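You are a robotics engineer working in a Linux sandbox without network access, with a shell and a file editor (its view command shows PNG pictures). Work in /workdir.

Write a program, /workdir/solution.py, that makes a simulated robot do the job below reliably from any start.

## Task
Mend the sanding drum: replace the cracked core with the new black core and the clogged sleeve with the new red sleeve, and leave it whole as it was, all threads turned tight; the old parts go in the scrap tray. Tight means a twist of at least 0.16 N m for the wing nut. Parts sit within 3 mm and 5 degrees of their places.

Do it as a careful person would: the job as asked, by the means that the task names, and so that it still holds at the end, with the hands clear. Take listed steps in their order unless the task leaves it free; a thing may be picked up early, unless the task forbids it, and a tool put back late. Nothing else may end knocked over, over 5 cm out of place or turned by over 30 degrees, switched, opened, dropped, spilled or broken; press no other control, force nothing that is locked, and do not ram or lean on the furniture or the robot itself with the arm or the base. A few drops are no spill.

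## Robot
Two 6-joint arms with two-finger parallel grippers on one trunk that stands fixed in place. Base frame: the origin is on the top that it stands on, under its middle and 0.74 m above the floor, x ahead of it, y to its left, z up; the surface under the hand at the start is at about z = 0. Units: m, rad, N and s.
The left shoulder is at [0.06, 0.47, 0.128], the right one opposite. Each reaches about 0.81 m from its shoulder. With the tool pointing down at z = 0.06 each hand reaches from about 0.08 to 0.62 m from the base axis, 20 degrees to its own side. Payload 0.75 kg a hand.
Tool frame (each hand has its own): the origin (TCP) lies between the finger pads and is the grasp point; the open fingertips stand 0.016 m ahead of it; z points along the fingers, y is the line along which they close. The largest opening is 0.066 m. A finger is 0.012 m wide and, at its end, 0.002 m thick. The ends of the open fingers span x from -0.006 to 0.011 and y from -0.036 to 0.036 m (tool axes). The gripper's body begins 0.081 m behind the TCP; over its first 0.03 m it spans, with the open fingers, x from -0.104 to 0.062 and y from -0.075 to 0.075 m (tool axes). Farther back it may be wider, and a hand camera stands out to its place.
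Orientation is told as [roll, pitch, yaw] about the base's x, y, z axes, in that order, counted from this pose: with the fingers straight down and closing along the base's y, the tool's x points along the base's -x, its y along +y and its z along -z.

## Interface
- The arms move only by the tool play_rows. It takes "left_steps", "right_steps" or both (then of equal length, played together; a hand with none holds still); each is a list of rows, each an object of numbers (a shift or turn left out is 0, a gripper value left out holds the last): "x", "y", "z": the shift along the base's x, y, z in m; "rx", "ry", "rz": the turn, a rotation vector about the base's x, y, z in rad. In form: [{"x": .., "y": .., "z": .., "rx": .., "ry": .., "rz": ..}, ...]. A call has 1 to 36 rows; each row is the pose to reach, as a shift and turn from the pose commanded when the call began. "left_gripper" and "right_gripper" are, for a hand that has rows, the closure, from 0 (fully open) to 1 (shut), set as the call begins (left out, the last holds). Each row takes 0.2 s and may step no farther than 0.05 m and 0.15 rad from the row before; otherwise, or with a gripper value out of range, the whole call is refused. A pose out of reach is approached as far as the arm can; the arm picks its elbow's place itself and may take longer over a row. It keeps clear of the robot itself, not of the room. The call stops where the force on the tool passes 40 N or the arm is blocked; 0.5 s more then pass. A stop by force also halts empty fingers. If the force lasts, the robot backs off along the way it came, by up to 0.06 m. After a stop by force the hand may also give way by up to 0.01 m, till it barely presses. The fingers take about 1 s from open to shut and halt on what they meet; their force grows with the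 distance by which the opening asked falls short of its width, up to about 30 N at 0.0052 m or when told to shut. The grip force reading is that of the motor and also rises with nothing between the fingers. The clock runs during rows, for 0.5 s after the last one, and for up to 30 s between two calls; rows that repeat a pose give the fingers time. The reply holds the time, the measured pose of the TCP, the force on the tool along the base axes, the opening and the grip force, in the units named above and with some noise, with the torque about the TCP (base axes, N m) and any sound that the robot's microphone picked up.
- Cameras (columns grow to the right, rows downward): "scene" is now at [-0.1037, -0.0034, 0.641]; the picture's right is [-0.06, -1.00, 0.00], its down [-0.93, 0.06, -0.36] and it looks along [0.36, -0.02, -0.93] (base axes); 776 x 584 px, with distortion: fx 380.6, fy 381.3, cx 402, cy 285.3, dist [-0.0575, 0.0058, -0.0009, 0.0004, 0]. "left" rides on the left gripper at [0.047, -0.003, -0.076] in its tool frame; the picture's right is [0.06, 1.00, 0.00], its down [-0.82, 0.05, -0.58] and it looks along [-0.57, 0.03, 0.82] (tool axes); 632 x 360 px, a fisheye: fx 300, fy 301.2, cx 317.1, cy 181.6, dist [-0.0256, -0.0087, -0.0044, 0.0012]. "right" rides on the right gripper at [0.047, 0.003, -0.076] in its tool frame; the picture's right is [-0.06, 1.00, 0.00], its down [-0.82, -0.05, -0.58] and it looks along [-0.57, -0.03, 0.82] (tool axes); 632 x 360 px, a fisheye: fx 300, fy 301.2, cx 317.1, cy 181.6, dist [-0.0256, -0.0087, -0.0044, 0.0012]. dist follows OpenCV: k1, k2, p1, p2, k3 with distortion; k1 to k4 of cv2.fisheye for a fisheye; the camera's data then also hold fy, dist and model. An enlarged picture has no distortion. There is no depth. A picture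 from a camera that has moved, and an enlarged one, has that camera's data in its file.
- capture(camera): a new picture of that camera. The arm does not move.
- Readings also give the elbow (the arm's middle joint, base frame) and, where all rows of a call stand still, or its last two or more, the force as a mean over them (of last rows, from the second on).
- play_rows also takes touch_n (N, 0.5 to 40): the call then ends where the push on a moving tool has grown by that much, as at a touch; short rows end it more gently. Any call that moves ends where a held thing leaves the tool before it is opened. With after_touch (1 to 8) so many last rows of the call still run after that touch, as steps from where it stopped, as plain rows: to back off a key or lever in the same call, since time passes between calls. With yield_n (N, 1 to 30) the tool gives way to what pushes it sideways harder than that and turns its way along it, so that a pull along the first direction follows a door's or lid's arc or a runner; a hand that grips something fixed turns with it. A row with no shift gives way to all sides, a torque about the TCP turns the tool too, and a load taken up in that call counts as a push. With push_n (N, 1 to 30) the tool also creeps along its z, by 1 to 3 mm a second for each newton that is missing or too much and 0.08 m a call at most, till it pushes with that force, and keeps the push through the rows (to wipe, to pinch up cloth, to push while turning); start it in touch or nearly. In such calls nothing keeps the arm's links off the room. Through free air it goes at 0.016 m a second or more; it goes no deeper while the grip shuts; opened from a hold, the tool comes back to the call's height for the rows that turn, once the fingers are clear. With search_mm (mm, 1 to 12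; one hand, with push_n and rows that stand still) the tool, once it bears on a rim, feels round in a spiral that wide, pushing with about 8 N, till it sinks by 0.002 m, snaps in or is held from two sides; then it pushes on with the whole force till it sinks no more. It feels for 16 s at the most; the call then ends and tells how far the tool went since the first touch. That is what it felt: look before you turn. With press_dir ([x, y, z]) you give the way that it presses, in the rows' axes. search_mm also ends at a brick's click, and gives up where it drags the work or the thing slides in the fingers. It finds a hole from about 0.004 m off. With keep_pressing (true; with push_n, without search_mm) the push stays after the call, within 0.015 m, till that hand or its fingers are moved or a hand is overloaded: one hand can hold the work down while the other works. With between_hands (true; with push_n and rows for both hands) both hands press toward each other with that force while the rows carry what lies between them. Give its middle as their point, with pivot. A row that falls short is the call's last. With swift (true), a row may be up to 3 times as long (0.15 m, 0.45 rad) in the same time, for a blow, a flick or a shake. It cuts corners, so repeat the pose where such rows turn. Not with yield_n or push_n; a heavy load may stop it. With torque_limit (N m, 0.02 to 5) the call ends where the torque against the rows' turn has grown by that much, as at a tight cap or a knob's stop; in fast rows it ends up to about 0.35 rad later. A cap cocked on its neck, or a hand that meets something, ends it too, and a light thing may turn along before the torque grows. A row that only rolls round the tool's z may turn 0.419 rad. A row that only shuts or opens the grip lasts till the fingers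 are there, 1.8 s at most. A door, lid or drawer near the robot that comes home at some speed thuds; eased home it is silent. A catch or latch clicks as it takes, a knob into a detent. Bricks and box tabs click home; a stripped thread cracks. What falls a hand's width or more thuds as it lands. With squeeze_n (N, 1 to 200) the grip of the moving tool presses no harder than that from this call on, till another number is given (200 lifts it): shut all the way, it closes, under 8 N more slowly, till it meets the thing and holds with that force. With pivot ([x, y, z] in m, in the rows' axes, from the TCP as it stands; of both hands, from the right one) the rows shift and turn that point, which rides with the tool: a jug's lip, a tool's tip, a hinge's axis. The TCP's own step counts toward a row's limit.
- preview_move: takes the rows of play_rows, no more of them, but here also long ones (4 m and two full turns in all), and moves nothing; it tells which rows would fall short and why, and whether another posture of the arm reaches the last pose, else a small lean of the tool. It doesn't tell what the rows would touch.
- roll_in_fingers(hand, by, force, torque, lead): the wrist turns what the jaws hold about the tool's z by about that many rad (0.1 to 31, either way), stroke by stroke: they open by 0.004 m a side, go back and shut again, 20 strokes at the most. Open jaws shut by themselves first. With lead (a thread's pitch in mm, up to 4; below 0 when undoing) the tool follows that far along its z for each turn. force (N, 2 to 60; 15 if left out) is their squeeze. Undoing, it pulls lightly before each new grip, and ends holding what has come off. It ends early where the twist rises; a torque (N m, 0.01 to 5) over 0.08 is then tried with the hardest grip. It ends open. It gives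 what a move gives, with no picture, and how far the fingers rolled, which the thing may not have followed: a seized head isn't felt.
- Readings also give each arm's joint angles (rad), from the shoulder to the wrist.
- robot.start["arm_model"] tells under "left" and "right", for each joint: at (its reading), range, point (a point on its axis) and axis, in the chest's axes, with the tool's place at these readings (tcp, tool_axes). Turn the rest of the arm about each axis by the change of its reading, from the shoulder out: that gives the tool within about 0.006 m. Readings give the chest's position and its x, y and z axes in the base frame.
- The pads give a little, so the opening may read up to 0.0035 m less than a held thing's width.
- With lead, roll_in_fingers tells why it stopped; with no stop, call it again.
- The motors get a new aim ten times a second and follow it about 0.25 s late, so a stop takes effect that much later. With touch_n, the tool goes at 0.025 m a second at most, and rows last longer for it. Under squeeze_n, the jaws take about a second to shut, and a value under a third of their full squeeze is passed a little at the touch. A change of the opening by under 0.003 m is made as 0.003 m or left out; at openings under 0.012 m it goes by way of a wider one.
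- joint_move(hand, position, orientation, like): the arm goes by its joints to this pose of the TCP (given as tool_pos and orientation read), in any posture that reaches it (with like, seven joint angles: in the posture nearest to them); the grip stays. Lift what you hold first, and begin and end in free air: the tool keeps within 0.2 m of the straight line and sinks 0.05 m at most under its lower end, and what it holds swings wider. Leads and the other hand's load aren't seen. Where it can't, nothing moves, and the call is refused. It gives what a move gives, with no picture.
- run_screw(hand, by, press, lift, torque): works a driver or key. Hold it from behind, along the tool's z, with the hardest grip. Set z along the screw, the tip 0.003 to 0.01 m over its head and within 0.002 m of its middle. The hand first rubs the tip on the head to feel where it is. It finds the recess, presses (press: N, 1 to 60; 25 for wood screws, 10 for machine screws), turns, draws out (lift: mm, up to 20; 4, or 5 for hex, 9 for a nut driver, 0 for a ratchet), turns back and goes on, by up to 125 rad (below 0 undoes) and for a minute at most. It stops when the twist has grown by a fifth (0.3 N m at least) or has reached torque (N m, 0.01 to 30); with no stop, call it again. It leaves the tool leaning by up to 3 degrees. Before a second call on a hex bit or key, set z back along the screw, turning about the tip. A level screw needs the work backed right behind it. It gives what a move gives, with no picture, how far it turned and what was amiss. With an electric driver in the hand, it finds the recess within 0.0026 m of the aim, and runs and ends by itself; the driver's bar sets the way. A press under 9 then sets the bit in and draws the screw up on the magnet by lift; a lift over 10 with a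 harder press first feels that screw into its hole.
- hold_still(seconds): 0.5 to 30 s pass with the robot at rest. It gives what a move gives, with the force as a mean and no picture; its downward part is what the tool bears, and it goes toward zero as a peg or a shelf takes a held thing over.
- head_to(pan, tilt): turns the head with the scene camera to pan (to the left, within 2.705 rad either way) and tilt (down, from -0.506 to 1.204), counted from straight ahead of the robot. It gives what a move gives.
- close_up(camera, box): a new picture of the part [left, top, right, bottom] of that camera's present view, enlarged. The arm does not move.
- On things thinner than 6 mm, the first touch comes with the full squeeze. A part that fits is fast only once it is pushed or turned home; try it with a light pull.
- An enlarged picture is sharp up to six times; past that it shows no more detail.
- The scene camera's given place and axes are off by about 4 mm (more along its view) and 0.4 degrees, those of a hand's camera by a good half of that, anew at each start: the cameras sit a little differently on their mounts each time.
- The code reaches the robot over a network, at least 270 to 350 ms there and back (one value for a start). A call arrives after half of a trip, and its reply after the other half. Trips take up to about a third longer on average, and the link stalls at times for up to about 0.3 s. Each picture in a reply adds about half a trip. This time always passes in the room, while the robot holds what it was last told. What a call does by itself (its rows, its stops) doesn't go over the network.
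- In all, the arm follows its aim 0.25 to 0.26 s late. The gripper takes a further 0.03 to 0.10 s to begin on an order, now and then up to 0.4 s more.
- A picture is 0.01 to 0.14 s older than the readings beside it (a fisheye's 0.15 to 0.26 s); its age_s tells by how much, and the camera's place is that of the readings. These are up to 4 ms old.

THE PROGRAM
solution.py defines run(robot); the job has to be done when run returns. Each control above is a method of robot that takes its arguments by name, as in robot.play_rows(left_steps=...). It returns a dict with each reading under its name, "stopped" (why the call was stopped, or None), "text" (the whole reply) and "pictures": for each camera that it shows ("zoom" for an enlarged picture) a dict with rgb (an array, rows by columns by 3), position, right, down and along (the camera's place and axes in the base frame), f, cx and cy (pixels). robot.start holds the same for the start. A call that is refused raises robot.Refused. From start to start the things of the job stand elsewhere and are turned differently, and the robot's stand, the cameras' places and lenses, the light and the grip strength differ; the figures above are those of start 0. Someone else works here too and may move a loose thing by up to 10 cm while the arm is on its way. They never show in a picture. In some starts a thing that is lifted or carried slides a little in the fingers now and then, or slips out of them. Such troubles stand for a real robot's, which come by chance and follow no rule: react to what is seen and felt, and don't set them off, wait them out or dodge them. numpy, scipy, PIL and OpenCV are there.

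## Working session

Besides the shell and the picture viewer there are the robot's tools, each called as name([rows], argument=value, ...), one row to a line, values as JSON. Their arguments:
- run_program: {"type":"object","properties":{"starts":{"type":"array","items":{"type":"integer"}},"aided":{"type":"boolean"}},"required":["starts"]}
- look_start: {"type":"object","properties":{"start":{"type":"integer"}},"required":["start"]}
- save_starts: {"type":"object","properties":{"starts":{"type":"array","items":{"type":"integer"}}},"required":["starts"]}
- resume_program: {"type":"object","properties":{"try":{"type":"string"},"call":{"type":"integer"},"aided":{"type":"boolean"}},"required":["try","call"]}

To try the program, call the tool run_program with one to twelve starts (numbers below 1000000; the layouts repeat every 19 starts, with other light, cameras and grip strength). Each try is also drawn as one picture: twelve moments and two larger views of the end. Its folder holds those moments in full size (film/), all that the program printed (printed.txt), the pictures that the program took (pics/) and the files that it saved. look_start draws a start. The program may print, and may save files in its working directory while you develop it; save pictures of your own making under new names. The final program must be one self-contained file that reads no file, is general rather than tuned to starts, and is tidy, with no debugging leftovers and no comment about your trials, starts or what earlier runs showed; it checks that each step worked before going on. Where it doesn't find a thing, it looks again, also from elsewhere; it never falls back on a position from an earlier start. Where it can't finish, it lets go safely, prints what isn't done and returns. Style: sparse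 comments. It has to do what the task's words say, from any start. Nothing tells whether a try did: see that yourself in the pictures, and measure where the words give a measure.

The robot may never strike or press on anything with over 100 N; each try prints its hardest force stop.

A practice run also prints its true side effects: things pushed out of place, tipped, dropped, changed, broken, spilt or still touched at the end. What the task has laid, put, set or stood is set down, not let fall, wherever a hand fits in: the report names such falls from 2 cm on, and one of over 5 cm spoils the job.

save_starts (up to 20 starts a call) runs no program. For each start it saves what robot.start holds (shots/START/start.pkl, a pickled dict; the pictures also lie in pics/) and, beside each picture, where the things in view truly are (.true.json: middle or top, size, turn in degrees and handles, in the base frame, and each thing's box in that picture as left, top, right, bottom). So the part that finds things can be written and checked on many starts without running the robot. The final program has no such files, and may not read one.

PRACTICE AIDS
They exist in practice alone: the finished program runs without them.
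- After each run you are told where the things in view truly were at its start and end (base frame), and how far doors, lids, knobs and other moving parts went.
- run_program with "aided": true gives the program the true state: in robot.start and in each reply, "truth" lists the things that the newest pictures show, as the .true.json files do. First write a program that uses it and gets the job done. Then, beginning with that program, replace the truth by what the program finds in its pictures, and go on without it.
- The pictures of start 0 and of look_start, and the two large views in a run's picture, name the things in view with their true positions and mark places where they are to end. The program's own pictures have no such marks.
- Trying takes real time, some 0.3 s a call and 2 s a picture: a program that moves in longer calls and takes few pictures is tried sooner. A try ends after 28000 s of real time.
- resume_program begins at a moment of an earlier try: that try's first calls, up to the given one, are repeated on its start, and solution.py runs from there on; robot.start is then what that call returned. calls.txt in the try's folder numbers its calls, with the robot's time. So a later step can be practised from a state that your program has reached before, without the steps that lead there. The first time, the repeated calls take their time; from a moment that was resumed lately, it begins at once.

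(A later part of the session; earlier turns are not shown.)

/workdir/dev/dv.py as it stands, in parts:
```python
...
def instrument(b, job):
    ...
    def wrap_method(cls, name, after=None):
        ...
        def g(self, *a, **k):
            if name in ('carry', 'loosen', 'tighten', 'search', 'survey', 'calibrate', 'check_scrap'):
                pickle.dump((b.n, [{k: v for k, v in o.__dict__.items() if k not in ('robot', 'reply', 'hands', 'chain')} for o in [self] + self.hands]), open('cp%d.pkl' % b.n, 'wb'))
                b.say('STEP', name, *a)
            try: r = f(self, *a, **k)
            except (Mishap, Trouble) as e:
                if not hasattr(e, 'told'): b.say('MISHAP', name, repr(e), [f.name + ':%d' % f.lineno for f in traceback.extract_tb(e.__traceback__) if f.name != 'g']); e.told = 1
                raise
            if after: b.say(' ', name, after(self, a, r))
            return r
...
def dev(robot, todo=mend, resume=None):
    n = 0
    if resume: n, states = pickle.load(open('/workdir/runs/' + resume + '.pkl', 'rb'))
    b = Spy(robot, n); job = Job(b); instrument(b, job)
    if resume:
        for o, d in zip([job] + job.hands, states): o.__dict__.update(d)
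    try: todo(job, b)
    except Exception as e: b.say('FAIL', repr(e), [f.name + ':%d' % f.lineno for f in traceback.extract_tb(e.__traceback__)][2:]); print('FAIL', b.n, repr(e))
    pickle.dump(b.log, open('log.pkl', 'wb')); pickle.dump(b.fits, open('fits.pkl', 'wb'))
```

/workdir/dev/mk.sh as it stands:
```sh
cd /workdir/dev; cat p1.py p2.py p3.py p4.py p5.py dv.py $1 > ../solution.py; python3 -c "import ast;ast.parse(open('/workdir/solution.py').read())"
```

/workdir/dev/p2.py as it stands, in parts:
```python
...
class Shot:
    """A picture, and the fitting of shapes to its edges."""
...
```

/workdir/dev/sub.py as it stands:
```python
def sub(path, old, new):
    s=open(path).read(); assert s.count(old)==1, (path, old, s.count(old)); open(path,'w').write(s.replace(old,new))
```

run_program(starts=[39,50,51,52,53,54,55,56,57,59,60,61], aided=true)

```text
start 39: the program ran to its end; ended at 8 s after 6 calls; force stops 0; side effects: none; picture: runs/025_start39/film.png
truly, at the start (base frame, m): guide wheel middle [0.3, 0.09, 0.068], turned -90.0 degrees; black core middle [0.197, 0.394, 0.025], turned 142.0 degrees; red sleeve middle [0.212, 0.269, 0.025], turned 114.0 degrees; clamp washer middle [0.3, 0.09, 0.13], turned -90.0 degrees; wing nut middle [0.3, 0.09, 0.149], turned -90.0 degrees; clogged sleeve middle [0.3, 0.09, 0.099], turned -90.0 degrees; scrap tray top [0.167, -0.215, 0.004], turned -93.0 degrees; scrap tray middle [0.167, -0.215, 0.018], turned -93.0 degrees
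truly, at the end (base frame, m): guide wheel middle [0.3, 0.09, 0.068], turned -90.0 degrees; black core middle [0.197, 0.394, 0.025], turned 142.0 degrees; red sleeve middle [0.212, 0.269, 0.025], turned 114.0 degrees; clamp washer middle [0.3, 0.09, 0.13], turned -90.0 degrees; wing nut middle [0.3, 0.09, 0.149], turned -90.0 degrees; clogged sleeve middle [0.3, 0.09, 0.099], turned -90.0 degrees; scrap tray top [0.167, -0.215, 0.004], turned -93.0 degrees; scrap tray middle [0.167, -0.215, 0.018], turned -93.0 degrees
FAIL 6 PicklingError("Can't pickle <class '<run_path>.Shot'>: import of module '<run_path>' failed")

start 50: the program ran to its end; ended at 12 s after 6 calls; force stops 0; side effects: none; picture: runs/025_start50/film.png
truly, at the start (base frame, m): guide wheel middle [0.3, 0.04, 0.068], turned -90.0 degrees; black core middle [0.194, 0.11, 0.025], turned 25.0 degrees; red sleeve middle [0.363, 0.178, 0.025], turned 21.0 degrees; clamp washer middle [0.3, 0.04, 0.13], turned -90.0 degrees; wing nut middle [0.3, 0.04, 0.149], turned -90.0 degrees; clogged sleeve middle [0.3, 0.04, 0.099], turned -90.0 degrees; scrap tray top [0.257, -0.167, 0.004], turned -86.0 degrees; scrap tray middle [0.257, -0.167, 0.018], turned -86.0 degrees; leaflet middle [0.548, 0.064, 0.133], turned -85.0 degrees
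truly, at the end (base frame, m): guide wheel middle [0.3, 0.04, 0.068], turned -90.0 degrees; black core middle [0.194, 0.11, 0.025], turned 25.0 degrees; red sleeve middle [0.363, 0.178, 0.025], turned 21.0 degrees; clamp washer middle [0.3, 0.04, 0.13], turned -90.0 degrees; wing nut middle [0.3, 0.04, 0.149], turned -90.0 degrees; cracked core middle [0.3, 0.04, 0.099], turned -90.0 degrees; clogged sleeve middle [0.3, 0.04, 0.099], turned -90.0 degrees; scrap tray top [0.257, -0.167, 0.004], turned -86.0 degrees; scrap tray middle [0.257, -0.167, 0.018], turned -86.0 degrees; oil can middle [0.63, 0.57, 0.093], turned -60.0 degrees
FAIL 6 PicklingError("Can't pickle <class '<run_path>.Shot'>: import of module '<run_path>' failed")

start 51: the program ran to its end; ended at 12 s after 6 calls; force stops 0; side effects: none; picture: runs/025_start51/film.png
truly, at the start (base frame, m): guide wheel middle [0.3, -0.01, 0.068], turned -90.0 degrees; black core middle [0.327, 0.171, 0.025], turned 15.0 degrees; red sleeve middle [0.162, 0.253, 0.025], turned 60.0 degrees; clamp washer middle [0.3, -0.01, 0.13], turned -90.0 degrees; wing nut middle [0.3, -0.01, 0.149], turned -90.0 degrees; clogged sleeve middle [0.3, -0.01, 0.099], turned -90.0 degrees; scrap tray top [0.169, -0.286, 0.004], turned -51.0 degrees; scrap tray middle [0.169, -0.286, 0.018], turned -51.0 degrees; leaflet middle [0.597, -0.002, 0.133], turned -85.0 degrees
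truly, at the end (base frame, m): guide wheel middle [0.3, -0.01, 0.068], turned -90.0 degrees; black core middle [0.327, 0.171, 0.025], turned 15.0 degrees; red sleeve middle [0.162, 0.253, 0.025], turned 60.0 degrees; clamp washer middle [0.3, -0.01, 0.13], turned -90.0 degrees; wing nut middle [0.3, -0.01, 0.149], turned -90.0 degrees; cracked core middle [0.3, -0.01, 0.099], turned -90.0 degrees; clogged sleeve middle [0.3, -0.01, 0.099], turned -90.0 degrees; scrap tray top [0.169, -0.286, 0.004], turned -51.0 degrees; scrap tray middle [0.169, -0.286, 0.018], turned -51.0 degrees; oil can middle [0.63, 0.52, 0.093], turned -60.0 degrees
FAIL 6 PicklingError("Can't pickle <class '<run_path>.Shot'>: import of module '<run_path>' failed")

start 52: the program ran to its end; ended at 8 s after 6 calls; force stops 0; side effects: none; picture: runs/025_start52/film.png
truly, at the start (base frame, m): guide wheel middle [0.3, 0.09, 0.068], turned -90.0 degrees; black core middle [0.15, 0.099, 0.025], turned -115.0 degrees; red sleeve middle [0.398, 0.205, 0.025], turned 17.0 degrees; clamp washer middle [0.3, 0.09, 0.13], turned -90.0 degrees; wing nut middle [0.3, 0.09, 0.149], turned -90.0 degrees; clogged sleeve middle [0.3, 0.09, 0.099], turned -90.0 degrees; scrap tray top [0.352, -0.141, 0.004], turned -103.0 degrees; leaflet middle [0.585, 0.155, 0.133], turned -94.0 degrees
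truly, at the end (base frame, m): guide wheel middle [0.3, 0.09, 0.068], turned -90.0 degrees; black core middle [0.15, 0.099, 0.025], turned -115.0 degrees; red sleeve middle [0.398, 0.205, 0.025], turned 17.0 degrees; clamp washer middle [0.3, 0.09, 0.13], turned -90.0 degrees; wing nut middle [0.3, 0.09, 0.149], turned -90.0 degrees; clogged sleeve middle [0.3, 0.09, 0.099], turned -90.0 degrees; scrap tray top [0.352, -0.141, 0.004], turned -103.0 degrees
FAIL 6 PicklingError("Can't pickle <class '<run_path>.Shot'>: import of module '<run_path>' failed")

start 53: the program ran to its end; ended at 8 s after 6 calls; force stops 0; side effects: none; picture: runs/025_start53/film.png
truly, at the start (base frame, m): guide wheel middle [0.2, 0.09, 0.068], turned -90.0 degrees; black core middle [0.085, 0.151, 0.025], turned -11.0 degrees; red sleeve middle [0.102, 0.263, 0.025], turned 56.0 degrees; clamp washer middle [0.2, 0.09, 0.13], turned -90.0 degrees; wing nut middle [0.2, 0.09, 0.149], turned -90.0 degrees; clogged sleeve middle [0.2, 0.09, 0.099], turned -90.0 degrees; scrap tray top [0.141, -0.205, 0.004], turned -115.0 degrees; leaflet middle [0.461, 0.185, 0.133], turned -74.0 degrees; oil can middle [0.53, 0.62, 0.093], turned -60.0 degrees; scrap tray middle [0.141, -0.205, 0.018], turned -115.0 degrees
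truly, at the end (base frame, m): guide wheel middle [0.2, 0.09, 0.068], turned -90.0 degrees; black core middle [0.085, 0.151, 0.025], turned -11.0 degrees; red sleeve middle [0.102, 0.263, 0.025], turned 56.0 degrees; clamp washer middle [0.2, 0.09, 0.13], turned -90.0 degrees; wing nut middle [0.2, 0.09, 0.149], turned -90.0 degrees; clogged sleeve middle [0.2, 0.09, 0.099], turned -90.0 degrees; scrap tray top [0.141, -0.205, 0.004], turned -115.0 degrees; oil can middle [0.53, 0.62, 0.093], turned -60.0 degrees; leaflet middle [0.461, 0.185, 0.133], turned -74.0 degrees; scrap tray middle [0.141, -0.205, 0.018], turned -115.0 degrees
FAIL 6 PicklingError("Can't pickle <class '<run_path>.Shot'>: import of module '<run_path>' failed")

start 54: the program ran to its end; ended at 8 s after 6 calls; force stops 0; side effects: none; picture: runs/025_start54/film.png
truly, at the start (base frame, m): guide wheel middle [0.3, 0.09, 0.068], turned -90.0 degrees; black core middle [0.332, 0.208, 0.025], turned -118.0 degrees; red sleeve middle [0.04, 0.267, 0.025], turned 79.0 degrees; clamp washer middle [0.3, 0.09, 0.13], turned -90.0 degrees; wing nut middle [0.3, 0.09, 0.149], turned -90.0 degrees; clogged sleeve middle [0.3, 0.09, 0.099], turned -90.0 degrees; scrap tray top [0.338, -0.187, 0.004], turned -65.0 degrees; leaflet middle [0.566, 0.225, 0.133], turned -102.0 degrees; scrap tray middle [0.338, -0.187, 0.018], turned -65.0 degrees
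truly, at the end (base frame, m): guide wheel middle [0.3, 0.09, 0.068], turned -90.0 degrees; black core middle [0.332, 0.208, 0.025], turned -118.0 degrees; red sleeve middle [0.04, 0.267, 0.025], turned 79.0 degrees; clamp washer middle [0.3, 0.09, 0.13], turned -90.0 degrees; wing nut middle [0.3, 0.09, 0.149], turned -90.0 degrees; clogged sleeve middle [0.3, 0.09, 0.099], turned -90.0 degrees; scrap tray top [0.338, -0.187, 0.004], turned -65.0 degrees; scrap tray middle [0.338, -0.187, 0.018], turned -65.0 degrees; leaflet middle [0.566, 0.225, 0.133], turned -102.0 degrees
FAIL 6 PicklingError("Can't pickle <class '<run_path>.Shot'>: import of module '<run_path>' failed")

start 55: the program ran to its end; ended at 9 s after 6 calls; force stops 0; side effects: none; picture: runs/025_start55/film.png
truly, at the start (base frame, m): guide wheel middle [0.3, 0.09, 0.068], turned -90.0 degrees; black core middle [0.304, 0.226, 0.025], turned 105.0 degrees; red sleeve middle [0.094, 0.195, 0.025], turned -30.0 degrees; clamp washer middle [0.3, 0.09, 0.13], turned -90.0 degrees; wing nut middle [0.3, 0.09, 0.149], turned -90.0 degrees; cracked core middle [0.3, 0.09, 0.099], turned -90.0 degrees; clogged sleeve middle [0.3, 0.09, 0.099], turned -90.0 degrees; scrap tray top [0.219, -0.255, 0.004], turned -96.0 degrees; leaflet middle [0.575, 0.08, 0.133], turned -82.0 degrees; scrap tray middle [0.219, -0.255, 0.018], turned -96.0 degrees
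truly, at the end (base frame, m): guide wheel middle [0.3, 0.09, 0.068], turned -90.0 degrees; black core middle [0.304, 0.226, 0.025], turned 105.0 degrees; red sleeve middle [0.094, 0.195, 0.025], turned -30.0 degrees; clamp washer middle [0.3, 0.09, 0.13], turned -90.0 degrees; wing nut middle [0.3, 0.09, 0.149], turned -90.0 degrees; cracked core middle [0.3, 0.09, 0.099], turned -90.0 degrees; clogged sleeve middle [0.3, 0.09, 0.099], turned -90.0 degrees; scrap tray top [0.219, -0.255, 0.004], turned -96.0 degrees; scrap tray middle [0.219, -0.255, 0.018], turned -96.0 degrees
FAIL 6 PicklingError("Can't pickle <class '<run_path>.Shot'>: import of module '<run_path>' failed")

start 56: the program ran to its end; ended at 9 s after 6 calls; force stops 0; side effects: none; picture: runs/025_start56/film.png
truly, at the start (base frame, m): guide wheel middle [0.3, 0.09, 0.068], turned -90.0 degrees; black core middle [0.219, 0.196, 0.025], turned 176.0 degrees; red sleeve middle [0.308, 0.283, 0.025], turned 82.0 degrees; clamp washer middle [0.3, 0.09, 0.13], turned -90.0 degrees; wing nut middle [0.3, 0.09, 0.149], turned -90.0 degrees; clogged sleeve middle [0.3, 0.09, 0.099], turned -90.0 degrees; scrap tray top [0.272, -0.207, 0.004], turned -79.0 degrees; scrap tray middle [0.272, -0.207, 0.018], turned -79.0 degrees; leaflet middle [0.553, -0.02, 0.133], turned -81.0 degrees
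truly, at the end (base frame, m): guide wheel middle [0.3, 0.09, 0.068], turned -90.0 degrees; black core middle [0.219, 0.196, 0.025], turned 176.0 degrees; red sleeve middle [0.308, 0.283, 0.025], turned 82.0 degrees; clamp washer middle [0.3, 0.09, 0.13], turned -90.0 degrees; wing nut middle [0.3, 0.09, 0.149], turned -90.0 degrees; clogged sleeve middle [0.3, 0.09, 0.099], turned -90.0 degrees; scrap tray top [0.272, -0.207, 0.004], turned -79.0 degrees; scrap tray middle [0.272, -0.207, 0.018], turned -79.0 degrees
FAIL 6 PicklingError("Can't pickle <class '<run_path>.Shot'>: import of module '<run_path>' failed")

start 57: the program ran to its end; ended at 9 s after 6 calls; force stops 0; side effects: none; picture: runs/025_start57/film.png
truly, at the start (base frame, m): guide wheel middle [0.2, -0.01, 0.068], turned -90.0 degrees; black core middle [0.18, 0.303, 0.025], turned 166.0 degrees; red sleeve middle [0.007, 0.253, 0.025], turned -158.0 degrees; clamp washer middle [0.2, -0.01, 0.13], turned -90.0 degrees; wing nut middle [0.2, -0.01, 0.149], turned -90.0 degrees; cracked core middle [0.2, -0.01, 0.099], turned -90.0 degrees; clogged sleeve middle [0.2, -0.01, 0.099], turned -90.0 degrees; scrap tray top [0.161, -0.278, 0.004], turned -99.0 degrees; oil can middle [0.53, 0.52, 0.093], turned -60.0 degrees; scrap tray middle [0.161, -0.278, 0.018], turned -99.0 degrees; leaflet middle [0.416, -0.065, 0.133], turned -84.0 degrees
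truly, at the end (base frame, m): guide wheel middle [0.2, -0.01, 0.068], turned -90.0 degrees; black core middle [0.18, 0.303, 0.025], turned 166.0 degrees; red sleeve middle [0.007, 0.253, 0.025], turned -158.0 degrees; clamp washer middle [0.2, -0.01, 0.13], turned -90.0 degrees; wing nut middle [0.2, -0.01, 0.149], turned -90.0 degrees; cracked core middle [0.2, -0.01, 0.099], turned -90.0 degrees; clogged sleeve middle [0.2, -0.01, 0.099], turned -90.0 degrees; scrap tray top [0.161, -0.278, 0.004], turned -99.0 degrees; oil can middle [0.53, 0.52, 0.093], turned -60.0 degrees; scrap tray middle [0.161, -0.278, 0.018], turned -99.0 degrees
FAIL 6 PicklingError("Can't pickle <class '<run_path>.Shot'>: import of module '<run_path>' failed")

start 59: the program ran to its end; ended at 8 s after 6 calls; force stops 0; side effects: none; picture: runs/025_start59/film.png
truly, at the start (base frame, m): guide wheel middle [0.3, 0.09, 0.068], turned -90.0 degrees; black core middle [0.406, 0.124, 0.025], turned -120.0 degrees; red sleeve middle [0.32, 0.251, 0.025], turned -37.0 degrees; clamp washer middle [0.3, 0.09, 0.13], turned -90.0 degrees; wing nut middle [0.3, 0.09, 0.149], turned -90.0 degrees; clogged sleeve middle [0.3, 0.09, 0.099], turned -90.0 degrees; scrap tray top [0.368, -0.098, 0.004], turned -62.0 degrees; leaflet middle [0.622, 0.151, 0.133], turned -89.0 degrees
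truly, at the end (base frame, m): guide wheel middle [0.3, 0.09, 0.068], turned -90.0 degrees; black core middle [0.406, 0.124, 0.025], turned -120.0 degrees; red sleeve middle [0.32, 0.251, 0.025], turned -37.0 degrees; clamp washer middle [0.3, 0.09, 0.13], turned -90.0 degrees; wing nut middle [0.3, 0.09, 0.149], turned -90.0 degrees; clogged sleeve middle [0.3, 0.09, 0.099], turned -90.0 degrees; scrap tray top [0.368, -0.098, 0.004], turned -62.0 degrees
FAIL 6 PicklingError("Can't pickle <class '<run_path>.Shot'>: import of module '<run_path>' failed")

start 60: the program ran to its end; ended at 8 s after 6 calls; force stops 0; side effects: none; picture: runs/025_start60/film.png
truly, at the start (base frame, m): guide wheel middle [0.15, 0.09, 0.068], turned -90.0 degrees; black core middle [0.201, 0.234, 0.025], turned -144.0 degrees; red sleeve middle [0.046, 0.127, 0.025], turned 147.0 degrees; clamp washer middle [0.15, 0.09, 0.13], turned -90.0 degrees; wing nut middle [0.15, 0.09, 0.149], turned -90.0 degrees; clogged sleeve middle [0.15, 0.09, 0.099], turned -90.0 degrees; scrap tray top [0.186, -0.256, 0.004], turned -60.0 degrees; leaflet middle [0.434, 0.216, 0.133], turned -84.0 degrees; oil can middle [0.48, 0.62, 0.093], turned -60.0 degrees; scrap tray middle [0.186, -0.256, 0.018], turned -60.0 degrees
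truly, at the end (base frame, m): guide wheel middle [0.15, 0.09, 0.068], turned -90.0 degrees; black core middle [0.201, 0.234, 0.025], turned -144.0 degrees; red sleeve middle [0.046, 0.127, 0.025], turned 147.0 degrees; clamp washer middle [0.15, 0.09, 0.13], turned -90.0 degrees; wing nut middle [0.15, 0.09, 0.149], turned -90.0 degrees; clogged sleeve middle [0.15, 0.09, 0.099], turned -90.0 degrees; scrap tray top [0.186, -0.256, 0.004], turned -60.0 degrees; oil can middle [0.48, 0.62, 0.093], turned -60.0 degrees; leaflet middle [0.434, 0.216, 0.133], turned -84.0 degrees; scrap tray middle [0.186, -0.256, 0.018], turned -60.0 degrees
FAIL 6 PicklingError("Can't pickle <class '<run_path>.Shot'>: import of module '<run_path>' failed")

start 61: the program ran to its end; ended at 8 s after 6 calls; force stops 0; side effects: none; picture: runs/025_start61/film.png
truly, at the start (base frame, m): guide wheel middle [0.2, 0.09, 0.068], turned -90.0 degrees; black core middle [0.005, 0.248, 0.025], turned 39.0 degrees; red sleeve middle [0.092, 0.104, 0.025], turned 59.0 degrees; clamp washer middle [0.2, 0.09, 0.13], turned -90.0 degrees; wing nut middle [0.2, 0.09, 0.149], turned -90.0 degrees; clogged sleeve middle [0.2, 0.09, 0.099], turned -90.0 degrees; scrap tray top [0.259, -0.258, 0.004], turned -93.0 degrees; leaflet middle [0.411, 0.222, 0.133], turned -82.0 degrees; scrap tray middle [0.259, -0.258, 0.018], turned -93.0 degrees; oil can middle [0.53, 0.62, 0.093], turned -60.0 degrees
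truly, at the end (base frame, m): guide wheel middle [0.2, 0.09, 0.068], turned -90.0 degrees; black core middle [0.005, 0.248, 0.025], turned 39.0 degrees; red sleeve middle [0.092, 0.104, 0.025], turned 59.0 degrees; clamp washer middle [0.2, 0.09, 0.13], turned -90.0 degrees; wing nut middle [0.2, 0.09, 0.149], turned -90.0 degrees; clogged sleeve middle [0.2, 0.09, 0.099], turned -90.0 degrees; scrap tray top [0.259, -0.258, 0.004], turned -93.0 degrees; leaflet middle [0.411, 0.222, 0.133], turned -82.0 degrees; scrap tray middle [0.259, -0.258, 0.018], turned -93.0 degrees; oil can middle [0.53, 0.62, 0.093], turned -60.0 degrees
FAIL 6 PicklingError("Can't pickle <class '<run_path>.Shot'>: import of module '<run_path>' failed")
```

```bash
cd /workdir/dev; python3 - <<'EOF'
from sub import sub
sub('dv.py',"[{k: v for k, v in o.__dict__.items() if k not in","[{k: dict(v.__dict__, cues=None, image=v.image.astype(np.uint8)) if isinstance(v, Shot) else v for k, v in o.__dict__.items() if k not in")
sub('dv.py',"        for o, d in zip([job] + job.hands, states): o.__dict__.update(d)\n","        for o, d in zip([job] + job.hands, states): o.__dict__.update(d)\n        d = job.first_sight; job.first_sight = Shot.__new__(Shot); job.first_sight.__dict__.update(d, image=d['image'].astype(np.float32))\n")
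EOF
sh mk.sh e16.py
```

```text
(no output)
```

run_program(starts=[39,50,51,52,53,54,55,56,57,59,60,61], aided=true)

```text
start 39: the program ran to its end; ended at 490 s after 299 calls; force stops 0; side effects: none; picture: runs/026_start39/film.png
truly, at the start (base frame, m): guide wheel middle [0.3, 0.09, 0.068], turned -90.0 degrees; black core middle [0.197, 0.394, 0.025], turned 142.0 degrees; red sleeve middle [0.212, 0.269, 0.025], turned 114.0 degrees; clamp washer middle [0.3, 0.09, 0.13], turned -90.0 degrees; wing nut middle [0.3, 0.09, 0.149], turned -90.0 degrees; clogged sleeve middle [0.3, 0.09, 0.099], turned -90.0 degrees; scrap tray top [0.167, -0.215, 0.004], turned -93.0 degrees; scrap tray middle [0.167, -0.215, 0.018], turned -93.0 degrees
truly, at the end (base frame, m): guide wheel middle [0.301, 0.09, 0.068], turned -90.0 degrees; black core middle [0.197, 0.394, 0.025], turned 142.0 degrees; red sleeve middle [0.212, 0.269, 0.025], turned 114.0 degrees; clamp washer middle [0.06, 0.105, 0.006], turned -89.0 degrees; wing nut middle [0.395, 0.149, 0.012], turned -93.0 degrees; cracked core middle [0.165, -0.252, 0.029], turned -92.0 degrees; clogged sleeve middle [0.172, -0.178, 0.029], turned -71.0 degrees; scrap tray top [0.168, -0.213, 0.004], turned -93.0 degrees; scrap tray middle [0.168, -0.213, 0.018], turned -93.0 degrees
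DROP wing nut [299  90 173]
Trying again: the wing nut has left the fingers.
Trying again: the washer has left the fingers.
Trying again: the fingers came down on something.
Trying again: the fingers came down on something.
Trying again: the fingers came down on something.
TROUBLE 295 put on the black core no hand can get at the black core

start 50: the program ran to its end; ended at 375 s after 178 calls; force stops 0; side effects: none; picture: runs/026_start50/film.png
truly, at the start (base frame, m): guide wheel middle [0.3, 0.04, 0.068], turned -90.0 degrees; black core middle [0.194, 0.11, 0.025], turned 25.0 degrees; red sleeve middle [0.363, 0.178, 0.025], turned 21.0 degrees; clamp washer middle [0.3, 0.04, 0.13], turned -90.0 degrees; wing nut middle [0.3, 0.04, 0.149], turned -90.0 degrees; clogged sleeve middle [0.3, 0.04, 0.099], turned -90.0 degrees; scrap tray top [0.257, -0.167, 0.004], turned -86.0 degrees; scrap tray middle [0.257, -0.167, 0.018], turned -86.0 degrees; leaflet middle [0.548, 0.064, 0.133], turned -85.0 degrees
truly, at the end (base frame, m): guide wheel middle [0.3, 0.04, 0.068], turned -90.0 degrees; black core middle [0.194, 0.11, 0.025], turned 25.0 degrees; red sleeve middle [0.379, 0.159, 0.025], turned 30.0 degrees; clamp washer middle [0.3, 0.04, 0.13], turned -90.0 degrees; wing nut middle [0.402, 0.202, 0.009], turned 101.0 degrees; clogged sleeve middle [0.3, 0.04, 0.099], turned -90.0 degrees; scrap tray top [0.257, -0.167, 0.004], turned -86.0 degrees; scrap tray middle [0.257, -0.167, 0.018], turned -86.0 degrees; oil can middle [0.63, 0.57, 0.093], turned -60.0 degrees
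DROP wing nut [268 154 183]
Trying again: the wing nut has left the fingers.
TROUBLE 177 take off the wing nut the wing nut was not found

start 51: the program ran to its end; ended at 939 s after 464 calls; force stops 0; side effects: none; picture: runs/026_start51/film.png
truly, at the start (base frame, m): guide wheel middle [0.3, -0.01, 0.068], turned -90.0 degrees; black core middle [0.327, 0.171, 0.025], turned 15.0 degrees; red sleeve middle [0.162, 0.253, 0.025], turned 60.0 degrees; clamp washer middle [0.3, -0.01, 0.13], turned -90.0 degrees; wing nut middle [0.3, -0.01, 0.149], turned -90.0 degrees; clogged sleeve middle [0.3, -0.01, 0.099], turned -90.0 degrees; scrap tray top [0.169, -0.286, 0.004], turned -51.0 degrees; scrap tray middle [0.169, -0.286, 0.018], turned -51.0 degrees; leaflet middle [0.597, -0.002, 0.133], turned -85.0 degrees
truly, at the end (base frame, m): guide wheel middle [0.3, -0.01, 0.068], turned -91.0 degrees; black core middle [0.299, -0.01, 0.099], turned -2.0 degrees; red sleeve middle [0.299, -0.011, 0.099], turned 61.0 degrees; clamp washer middle [0.3, -0.011, 0.13], turned 179.0 degrees; wing nut middle [0.3, -0.01, 0.149], turned -111.0 degrees; cracked core middle [0.193, -0.314, 0.029], turned -175.0 degrees; clogged sleeve middle [0.141, -0.251, 0.029], turned -25.0 degrees; scrap tray top [0.169, -0.286, 0.004], turned -51.0 degrees; scrap tray middle [0.169, -0.286, 0.018], turned -51.0 degrees; oil can middle [0.63, 0.52, 0.093], turned -60.0 degrees
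DROP wing nut [298 -12 174]
Trying again: the wing nut has left the fingers.
DROP clogged sleeve [300 -11 100]
Trying again: the clogged sleeve has left the fingers.
Trying again: the washer does not go on.
mended 464 935s

start 52: the program ran to its end; ended at 809 s after 404 calls; force stops 0; side effects: none; picture: runs/026_start52/film.png
truly, at the start (base frame, m): guide wheel middle [0.3, 0.09, 0.068], turned -90.0 degrees; black core middle [0.15, 0.099, 0.025], turned -115.0 degrees; red sleeve middle [0.398, 0.205, 0.025], turned 17.0 degrees; clamp washer middle [0.3, 0.09, 0.13], turned -90.0 degrees; wing nut middle [0.3, 0.09, 0.149], turned -90.0 degrees; clogged sleeve middle [0.3, 0.09, 0.099], turned -90.0 degrees; scrap tray top [0.352, -0.141, 0.004], turned -103.0 degrees; leaflet middle [0.585, 0.155, 0.133], turned -94.0 degrees
truly, at the end (base frame, m): guide wheel middle [0.3, 0.09, 0.068], turned -90.0 degrees; black core middle [0.3, 0.09, 0.099], turned -99.0 degrees; red sleeve middle [0.3, 0.089, 0.099], turned -4.0 degrees; clamp washer middle [0.301, 0.09, 0.13], turned -103.0 degrees; wing nut middle [0.3, 0.09, 0.149], turned 35.0 degrees; cracked core middle [0.345, -0.178, 0.029], turned -70.0 degrees; clogged sleeve middle [0.361, -0.108, 0.029], turned -78.0 degrees; scrap tray top [0.353, -0.141, 0.004], turned -103.0 degrees
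DROP washer [309 256 184]
Trying again: the washer has left the fingers.
DROP cracked core [301  89  99]
Trying again: the cracked core has left the fingers.
mended 404 805s

start 53: the program ran to its end; ended at 977 s after 471 calls; force stops 0; side effects: none; picture: runs/026_start53/film.png
truly, at the start (base frame, m): guide wheel middle [0.2, 0.09, 0.068], turned -90.0 degrees; black core middle [0.085, 0.151, 0.025], turned -11.0 degrees; red sleeve middle [0.102, 0.263, 0.025], turned 56.0 degrees; clamp washer middle [0.2, 0.09, 0.13], turned -90.0 degrees; wing nut middle [0.2, 0.09, 0.149], turned -90.0 degrees; clogged sleeve middle [0.2, 0.09, 0.099], turned -90.0 degrees; scrap tray top [0.141, -0.205, 0.004], turned -115.0 degrees; leaflet middle [0.461, 0.185, 0.133], turned -74.0 degrees; oil can middle [0.53, 0.62, 0.093], turned -60.0 degrees; scrap tray middle [0.141, -0.205, 0.018], turned -115.0 degrees
truly, at the end (base frame, m): guide wheel middle [0.2, 0.089, 0.068], turned -91.0 degrees; black core middle [0.2, 0.09, 0.099], turned -126.0 degrees; red sleeve middle [0.2, 0.09, 0.099], turned 146.0 degrees; clamp washer middle [0.201, 0.09, 0.13], turned -83.0 degrees; wing nut middle [0.2, 0.09, 0.149], turned 25.0 degrees; cracked core middle [0.126, -0.239, 0.029], turned -90.0 degrees; clogged sleeve middle [0.159, -0.169, 0.029], turned -95.0 degrees; scrap tray top [0.142, -0.204, 0.004], turned -115.0 degrees; oil can middle [0.53, 0.62, 0.093], turned -60.0 degrees; leaflet middle [0.461, 0.185, 0.133], turned -74.0 degrees; scrap tray middle [0.142, -0.204, 0.018], turned -115.0 degrees
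DROP cracked core [200  81 111]
Trying again: the cracked core has left the fingers.
Trying again: the red sleeve has moved.
Trying again: the red sleeve has moved.
DROP washer [210 330 146]
Trying again: the washer has left the fingers.
Trying again: the washer has left the fingers.
Trying again: the washer has left the fingers.
mended 471 972s

start 54: the program ran to its end; ended at 926 s after 460 calls; force stops 0; side effects: none; picture: runs/026_start54/film.png
truly, at the start (base frame, m): guide wheel middle [0.3, 0.09, 0.068], turned -90.0 degrees; black core middle [0.332, 0.208, 0.025], turned -118.0 degrees; red sleeve middle [0.04, 0.267, 0.025], turned 79.0 degrees; clamp washer middle [0.3, 0.09, 0.13], turned -90.0 degrees; wing nut middle [0.3, 0.09, 0.149], turned -90.0 degrees; clogged sleeve middle [0.3, 0.09, 0.099], turned -90.0 degrees; scrap tray top [0.338, -0.187, 0.004], turned -65.0 degrees; leaflet middle [0.566, 0.225, 0.133], turned -102.0 degrees; scrap tray middle [0.338, -0.187, 0.018], turned -65.0 degrees
truly, at the end (base frame, m): guide wheel middle [0.3, 0.09, 0.068], turned -91.0 degrees; black core middle [0.3, 0.09, 0.099], turned -148.0 degrees; red sleeve middle [0.3, 0.09, 0.099], turned 52.0 degrees; clamp washer middle [0.299, 0.09, 0.13], turned -94.0 degrees; wing nut middle [0.3, 0.09, 0.149], turned 37.0 degrees; cracked core middle [0.353, -0.222, 0.029], turned -53.0 degrees; clogged sleeve middle [0.328, -0.152, 0.029], turned -92.0 degrees; scrap tray top [0.339, -0.186, 0.004], turned -65.0 degrees; scrap tray middle [0.339, -0.186, 0.018], turned -65.0 degrees; leaflet middle [0.566, 0.225, 0.133], turned -102.0 degrees
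DROP cracked core [294  85 112]
Trying again: the cracked core has left the fingers.
DROP red sleeve [167 176 171]
Trying again: the red sleeve has left the fingers.
mended 460 921s

start 55: the program ran to its end; ended at 567 s after 301 calls; force stops 0; side effects: none; picture: runs/026_start55/film.png
truly, at the start (base frame, m): guide wheel middle [0.3, 0.09, 0.068], turned -90.0 degrees; black core middle [0.304, 0.226, 0.025], turned 105.0 degrees; red sleeve middle [0.094, 0.195, 0.025], turned -30.0 degrees; clamp washer middle [0.3, 0.09, 0.13], turned -90.0 degrees; wing nut middle [0.3, 0.09, 0.149], turned -90.0 degrees; cracked core middle [0.3, 0.09, 0.099], turned -90.0 degrees; clogged sleeve middle [0.3, 0.09, 0.099], turned -90.0 degrees; scrap tray top [0.219, -0.255, 0.004], turned -96.0 degrees; leaflet middle [0.575, 0.08, 0.133], turned -82.0 degrees; scrap tray middle [0.219, -0.255, 0.018], turned -96.0 degrees
truly, at the end (base frame, m): guide wheel middle [0.3, 0.09, 0.068], turned -90.0 degrees; black core middle [0.3, 0.09, 0.099], turned 91.0 degrees; red sleeve middle [0.282, 0.084, 0.148], turned -7.0 degrees; clamp washer middle [0.145, 0.088, 0.006], turned -109.0 degrees; wing nut middle [0.25, 0.102, 0.017], turned -170.0 degrees; cracked core middle [0.217, -0.293, 0.029], turned -65.0 degrees; clogged sleeve middle [0.224, -0.219, 0.029], turned -112.0 degrees; scrap tray top [0.22, -0.253, 0.004], turned -96.0 degrees; scrap tray middle [0.22, -0.253, 0.018], turned -96.0 degrees
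DROP wing nut [197  91 183]
Trying again: the wing nut has left the fingers.
DROP red sleeve [287  87 172]
Trying again: the red sleeve has left the fingers.
TROUBLE 300 put on the red sleeve the red sleeve was not found

start 56: the program ran to its end; ended at 848 s after 420 calls; force stops 0; side effects: none; picture: runs/026_start56/film.png
truly, at the start (base frame, m): guide wheel middle [0.3, 0.09, 0.068], turned -90.0 degrees; black core middle [0.219, 0.196, 0.025], turned 176.0 degrees; red sleeve middle [0.308, 0.283, 0.025], turned 82.0 degrees; clamp washer middle [0.3, 0.09, 0.13], turned -90.0 degrees; wing nut middle [0.3, 0.09, 0.149], turned -90.0 degrees; clogged sleeve middle [0.3, 0.09, 0.099], turned -90.0 degrees; scrap tray top [0.272, -0.207, 0.004], turned -79.0 degrees; scrap tray middle [0.272, -0.207, 0.018], turned -79.0 degrees; leaflet middle [0.553, -0.02, 0.133], turned -81.0 degrees
truly, at the end (base frame, m): guide wheel middle [0.3, 0.089, 0.068], turned -90.0 degrees; black core middle [0.3, 0.09, 0.099], turned -136.0 degrees; red sleeve middle [0.3, 0.089, 0.099], turned 62.0 degrees; clamp washer middle [0.299, 0.09, 0.13], turned -88.0 degrees; wing nut middle [0.3, 0.09, 0.149], turned 35.0 degrees; cracked core middle [0.28, -0.251, 0.029], turned -75.0 degrees; clogged sleeve middle [0.267, -0.175, 0.029], turned -102.0 degrees; scrap tray top [0.272, -0.207, 0.004], turned -80.0 degrees; scrap tray middle [0.272, -0.207, 0.018], turned -80.0 degrees
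DROP wing nut [187  94 184]
Trying again: the wing nut has left the fingers.
Trying again: the washer has left the fingers.
DROP washer [113 173 127]
Trying again: the washer has left the fingers.
mended 420 843s

start 57: the program ran to its end; ended at 974 s after 464 calls; force stops 0; side effects: none; picture: runs/026_start57/film.png
truly, at the start (base frame, m): guide wheel middle [0.2, -0.01, 0.068], turned -90.0 degrees; black core middle [0.18, 0.303, 0.025], turned 166.0 degrees; red sleeve middle [0.007, 0.253, 0.025], turned -158.0 degrees; clamp washer middle [0.2, -0.01, 0.13], turned -90.0 degrees; wing nut middle [0.2, -0.01, 0.149], turned -90.0 degrees; cracked core middle [0.2, -0.01, 0.099], turned -90.0 degrees; clogged sleeve middle [0.2, -0.01, 0.099], turned -90.0 degrees; scrap tray top [0.161, -0.278, 0.004], turned -99.0 degrees; oil can middle [0.53, 0.52, 0.093], turned -60.0 degrees; scrap tray middle [0.161, -0.278, 0.018], turned -99.0 degrees; leaflet middle [0.416, -0.065, 0.133], turned -84.0 degrees
truly, at the end (base frame, m): guide wheel middle [0.201, -0.01, 0.068], turned -90.0 degrees; black core middle [0.2, -0.011, 0.099], turned -82.0 degrees; red sleeve middle [0.2, -0.011, 0.099], turned 160.0 degrees; clamp washer middle [0.2, -0.01, 0.13], turned -93.0 degrees; wing nut middle [0.2, -0.01, 0.149], turned 167.0 degrees; cracked core middle [0.16, -0.311, 0.029], turned -107.0 degrees; clogged sleeve middle [0.17, -0.242, 0.029], turned -76.0 degrees; scrap tray top [0.161, -0.277, 0.004], turned -99.0 degrees; oil can middle [0.53, 0.52, 0.093], turned -60.0 degrees; scrap tray middle [0.161, -0.277, 0.018], turned -99.0 degrees
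DROP clogged sleeve [184 -96 175]
Trying again: the clogged sleeve has left the fingers.
DROP black core [175  99 171]
Trying again: the black core has left the fingers.
mended 464 970s

start 59: the program ran to its end; ended at 871 s after 432 calls; force stops 0; side effects: none; picture: runs/026_start59/film.png
truly, at the start (base frame, m): guide wheel middle [0.3, 0.09, 0.068], turned -90.0 degrees; black core middle [0.406, 0.124, 0.025], turned -120.0 degrees; red sleeve middle [0.32, 0.251, 0.025], turned -37.0 degrees; clamp washer middle [0.3, 0.09, 0.13], turned -90.0 degrees; wing nut middle [0.3, 0.09, 0.149], turned -90.0 degrees; clogged sleeve middle [0.3, 0.09, 0.099], turned -90.0 degrees; scrap tray top [0.368, -0.098, 0.004], turned -62.0 degrees; leaflet middle [0.622, 0.151, 0.133], turned -89.0 degrees
truly, at the end (base frame, m): guide wheel middle [0.3, 0.09, 0.068], turned -89.0 degrees; black core middle [0.3, 0.09, 0.099], turned -161.0 degrees; red sleeve middle [0.3, 0.091, 0.099], turned -55.0 degrees; clamp washer middle [0.3, 0.09, 0.13], turned -90.0 degrees; wing nut middle [0.3, 0.09, 0.149], turned 32.0 degrees; cracked core middle [0.385, -0.133, 0.029], turned -40.0 degrees; clogged sleeve middle [0.35, -0.065, 0.029], turned -66.0 degrees; scrap tray top [0.369, -0.098, 0.004], turned -62.0 degrees
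DROP cracked core [299  89 127]
Trying again: the cracked core has left the fingers.
DROP wing nut [170  91  48]
Trying again: the wing nut has left the fingers.
mended 432 867s

start 60: the program ran to its end; ended at 915 s after 433 calls; force stops 0; side effects: none; picture: runs/026_start60/film.png
truly, at the start (base frame, m): guide wheel middle [0.15, 0.09, 0.068], turned -90.0 degrees; black core middle [0.201, 0.234, 0.025], turned -144.0 degrees; red sleeve middle [0.046, 0.127, 0.025], turned 147.0 degrees; clamp washer middle [0.15, 0.09, 0.13], turned -90.0 degrees; wing nut middle [0.15, 0.09, 0.149], turned -90.0 degrees; clogged sleeve middle [0.15, 0.09, 0.099], turned -90.0 degrees; scrap tray top [0.186, -0.256, 0.004], turned -60.0 degrees; leaflet middle [0.434, 0.216, 0.133], turned -84.0 degrees; oil can middle [0.48, 0.62, 0.093], turned -60.0 degrees; scrap tray middle [0.186, -0.256, 0.018], turned -60.0 degrees
truly, at the end (base frame, m): guide wheel middle [0.15, 0.09, 0.068], turned -89.0 degrees; black core middle [0.15, 0.09, 0.099], turned -160.0 degrees; red sleeve middle [0.15, 0.089, 0.099], turned -96.0 degrees; clamp washer middle [0.15, 0.09, 0.13], turned -32.0 degrees; wing nut middle [0.15, 0.09, 0.149], turned -164.0 degrees; cracked core middle [0.207, -0.29, 0.029], turned -67.0 degrees; clogged sleeve middle [0.168, -0.228, 0.029], turned -106.0 degrees; scrap tray top [0.186, -0.255, 0.004], turned -60.0 degrees; oil can middle [0.48, 0.62, 0.093], turned -60.0 degrees; leaflet middle [0.434, 0.216, 0.133], turned -84.0 degrees; scrap tray middle [0.186, -0.255, 0.018], turned -60.0 degrees
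DROP wing nut [149  92 175]
Trying again: the wing nut has left the fingers.
Trying again: the washer is not where it was.
DROP washer [220 131 185]
Trying again: the washer has left the fingers.
mended 433 911s

start 61: the program ran to its end; ended at 935 s after 439 calls; force stops 0; side effects: none; picture: runs/026_start61/film.png
truly, at the start (base frame, m): guide wheel middle [0.2, 0.09, 0.068], turned -90.0 degrees; black core middle [0.005, 0.248, 0.025], turned 39.0 degrees; red sleeve middle [0.092, 0.104, 0.025], turned 59.0 degrees; clamp washer middle [0.2, 0.09, 0.13], turned -90.0 degrees; wing nut middle [0.2, 0.09, 0.149], turned -90.0 degrees; clogged sleeve middle [0.2, 0.09, 0.099], turned -90.0 degrees; scrap tray top [0.259, -0.258, 0.004], turned -93.0 degrees; leaflet middle [0.411, 0.222, 0.133], turned -82.0 degrees; scrap tray middle [0.259, -0.258, 0.018], turned -93.0 degrees; oil can middle [0.53, 0.62, 0.093], turned -60.0 degrees
truly, at the end (base frame, m): guide wheel middle [0.201, 0.09, 0.068], turned -89.0 degrees; red sleeve middle [0.2, 0.09, 0.099], turned 34.0 degrees; clamp washer middle [0.2, 0.09, 0.13], turned -87.0 degrees; wing nut middle [0.2, 0.09, 0.149], turned -160.0 degrees; cracked core middle [0.257, -0.296, 0.029], turned -80.0 degrees; clogged sleeve middle [0.264, -0.221, 0.029], turned -117.0 degrees; scrap tray top [0.26, -0.257, 0.004], turned -93.0 degrees; leaflet middle [0.411, 0.222, 0.133], turned -82.0 degrees; scrap tray middle [0.26, -0.257, 0.018], turned -93.0 degrees; oil can middle [0.53, 0.62, 0.093], turned -60.0 degrees
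DROP wing nut [164 159 184]
Trying again: the wing nut has left the fingers.
Trying again: the cracked core has left the fingers.
DROP wing nut [180 100 183]
Trying again: the wing nut has left the fingers.
mended 439 930s
```

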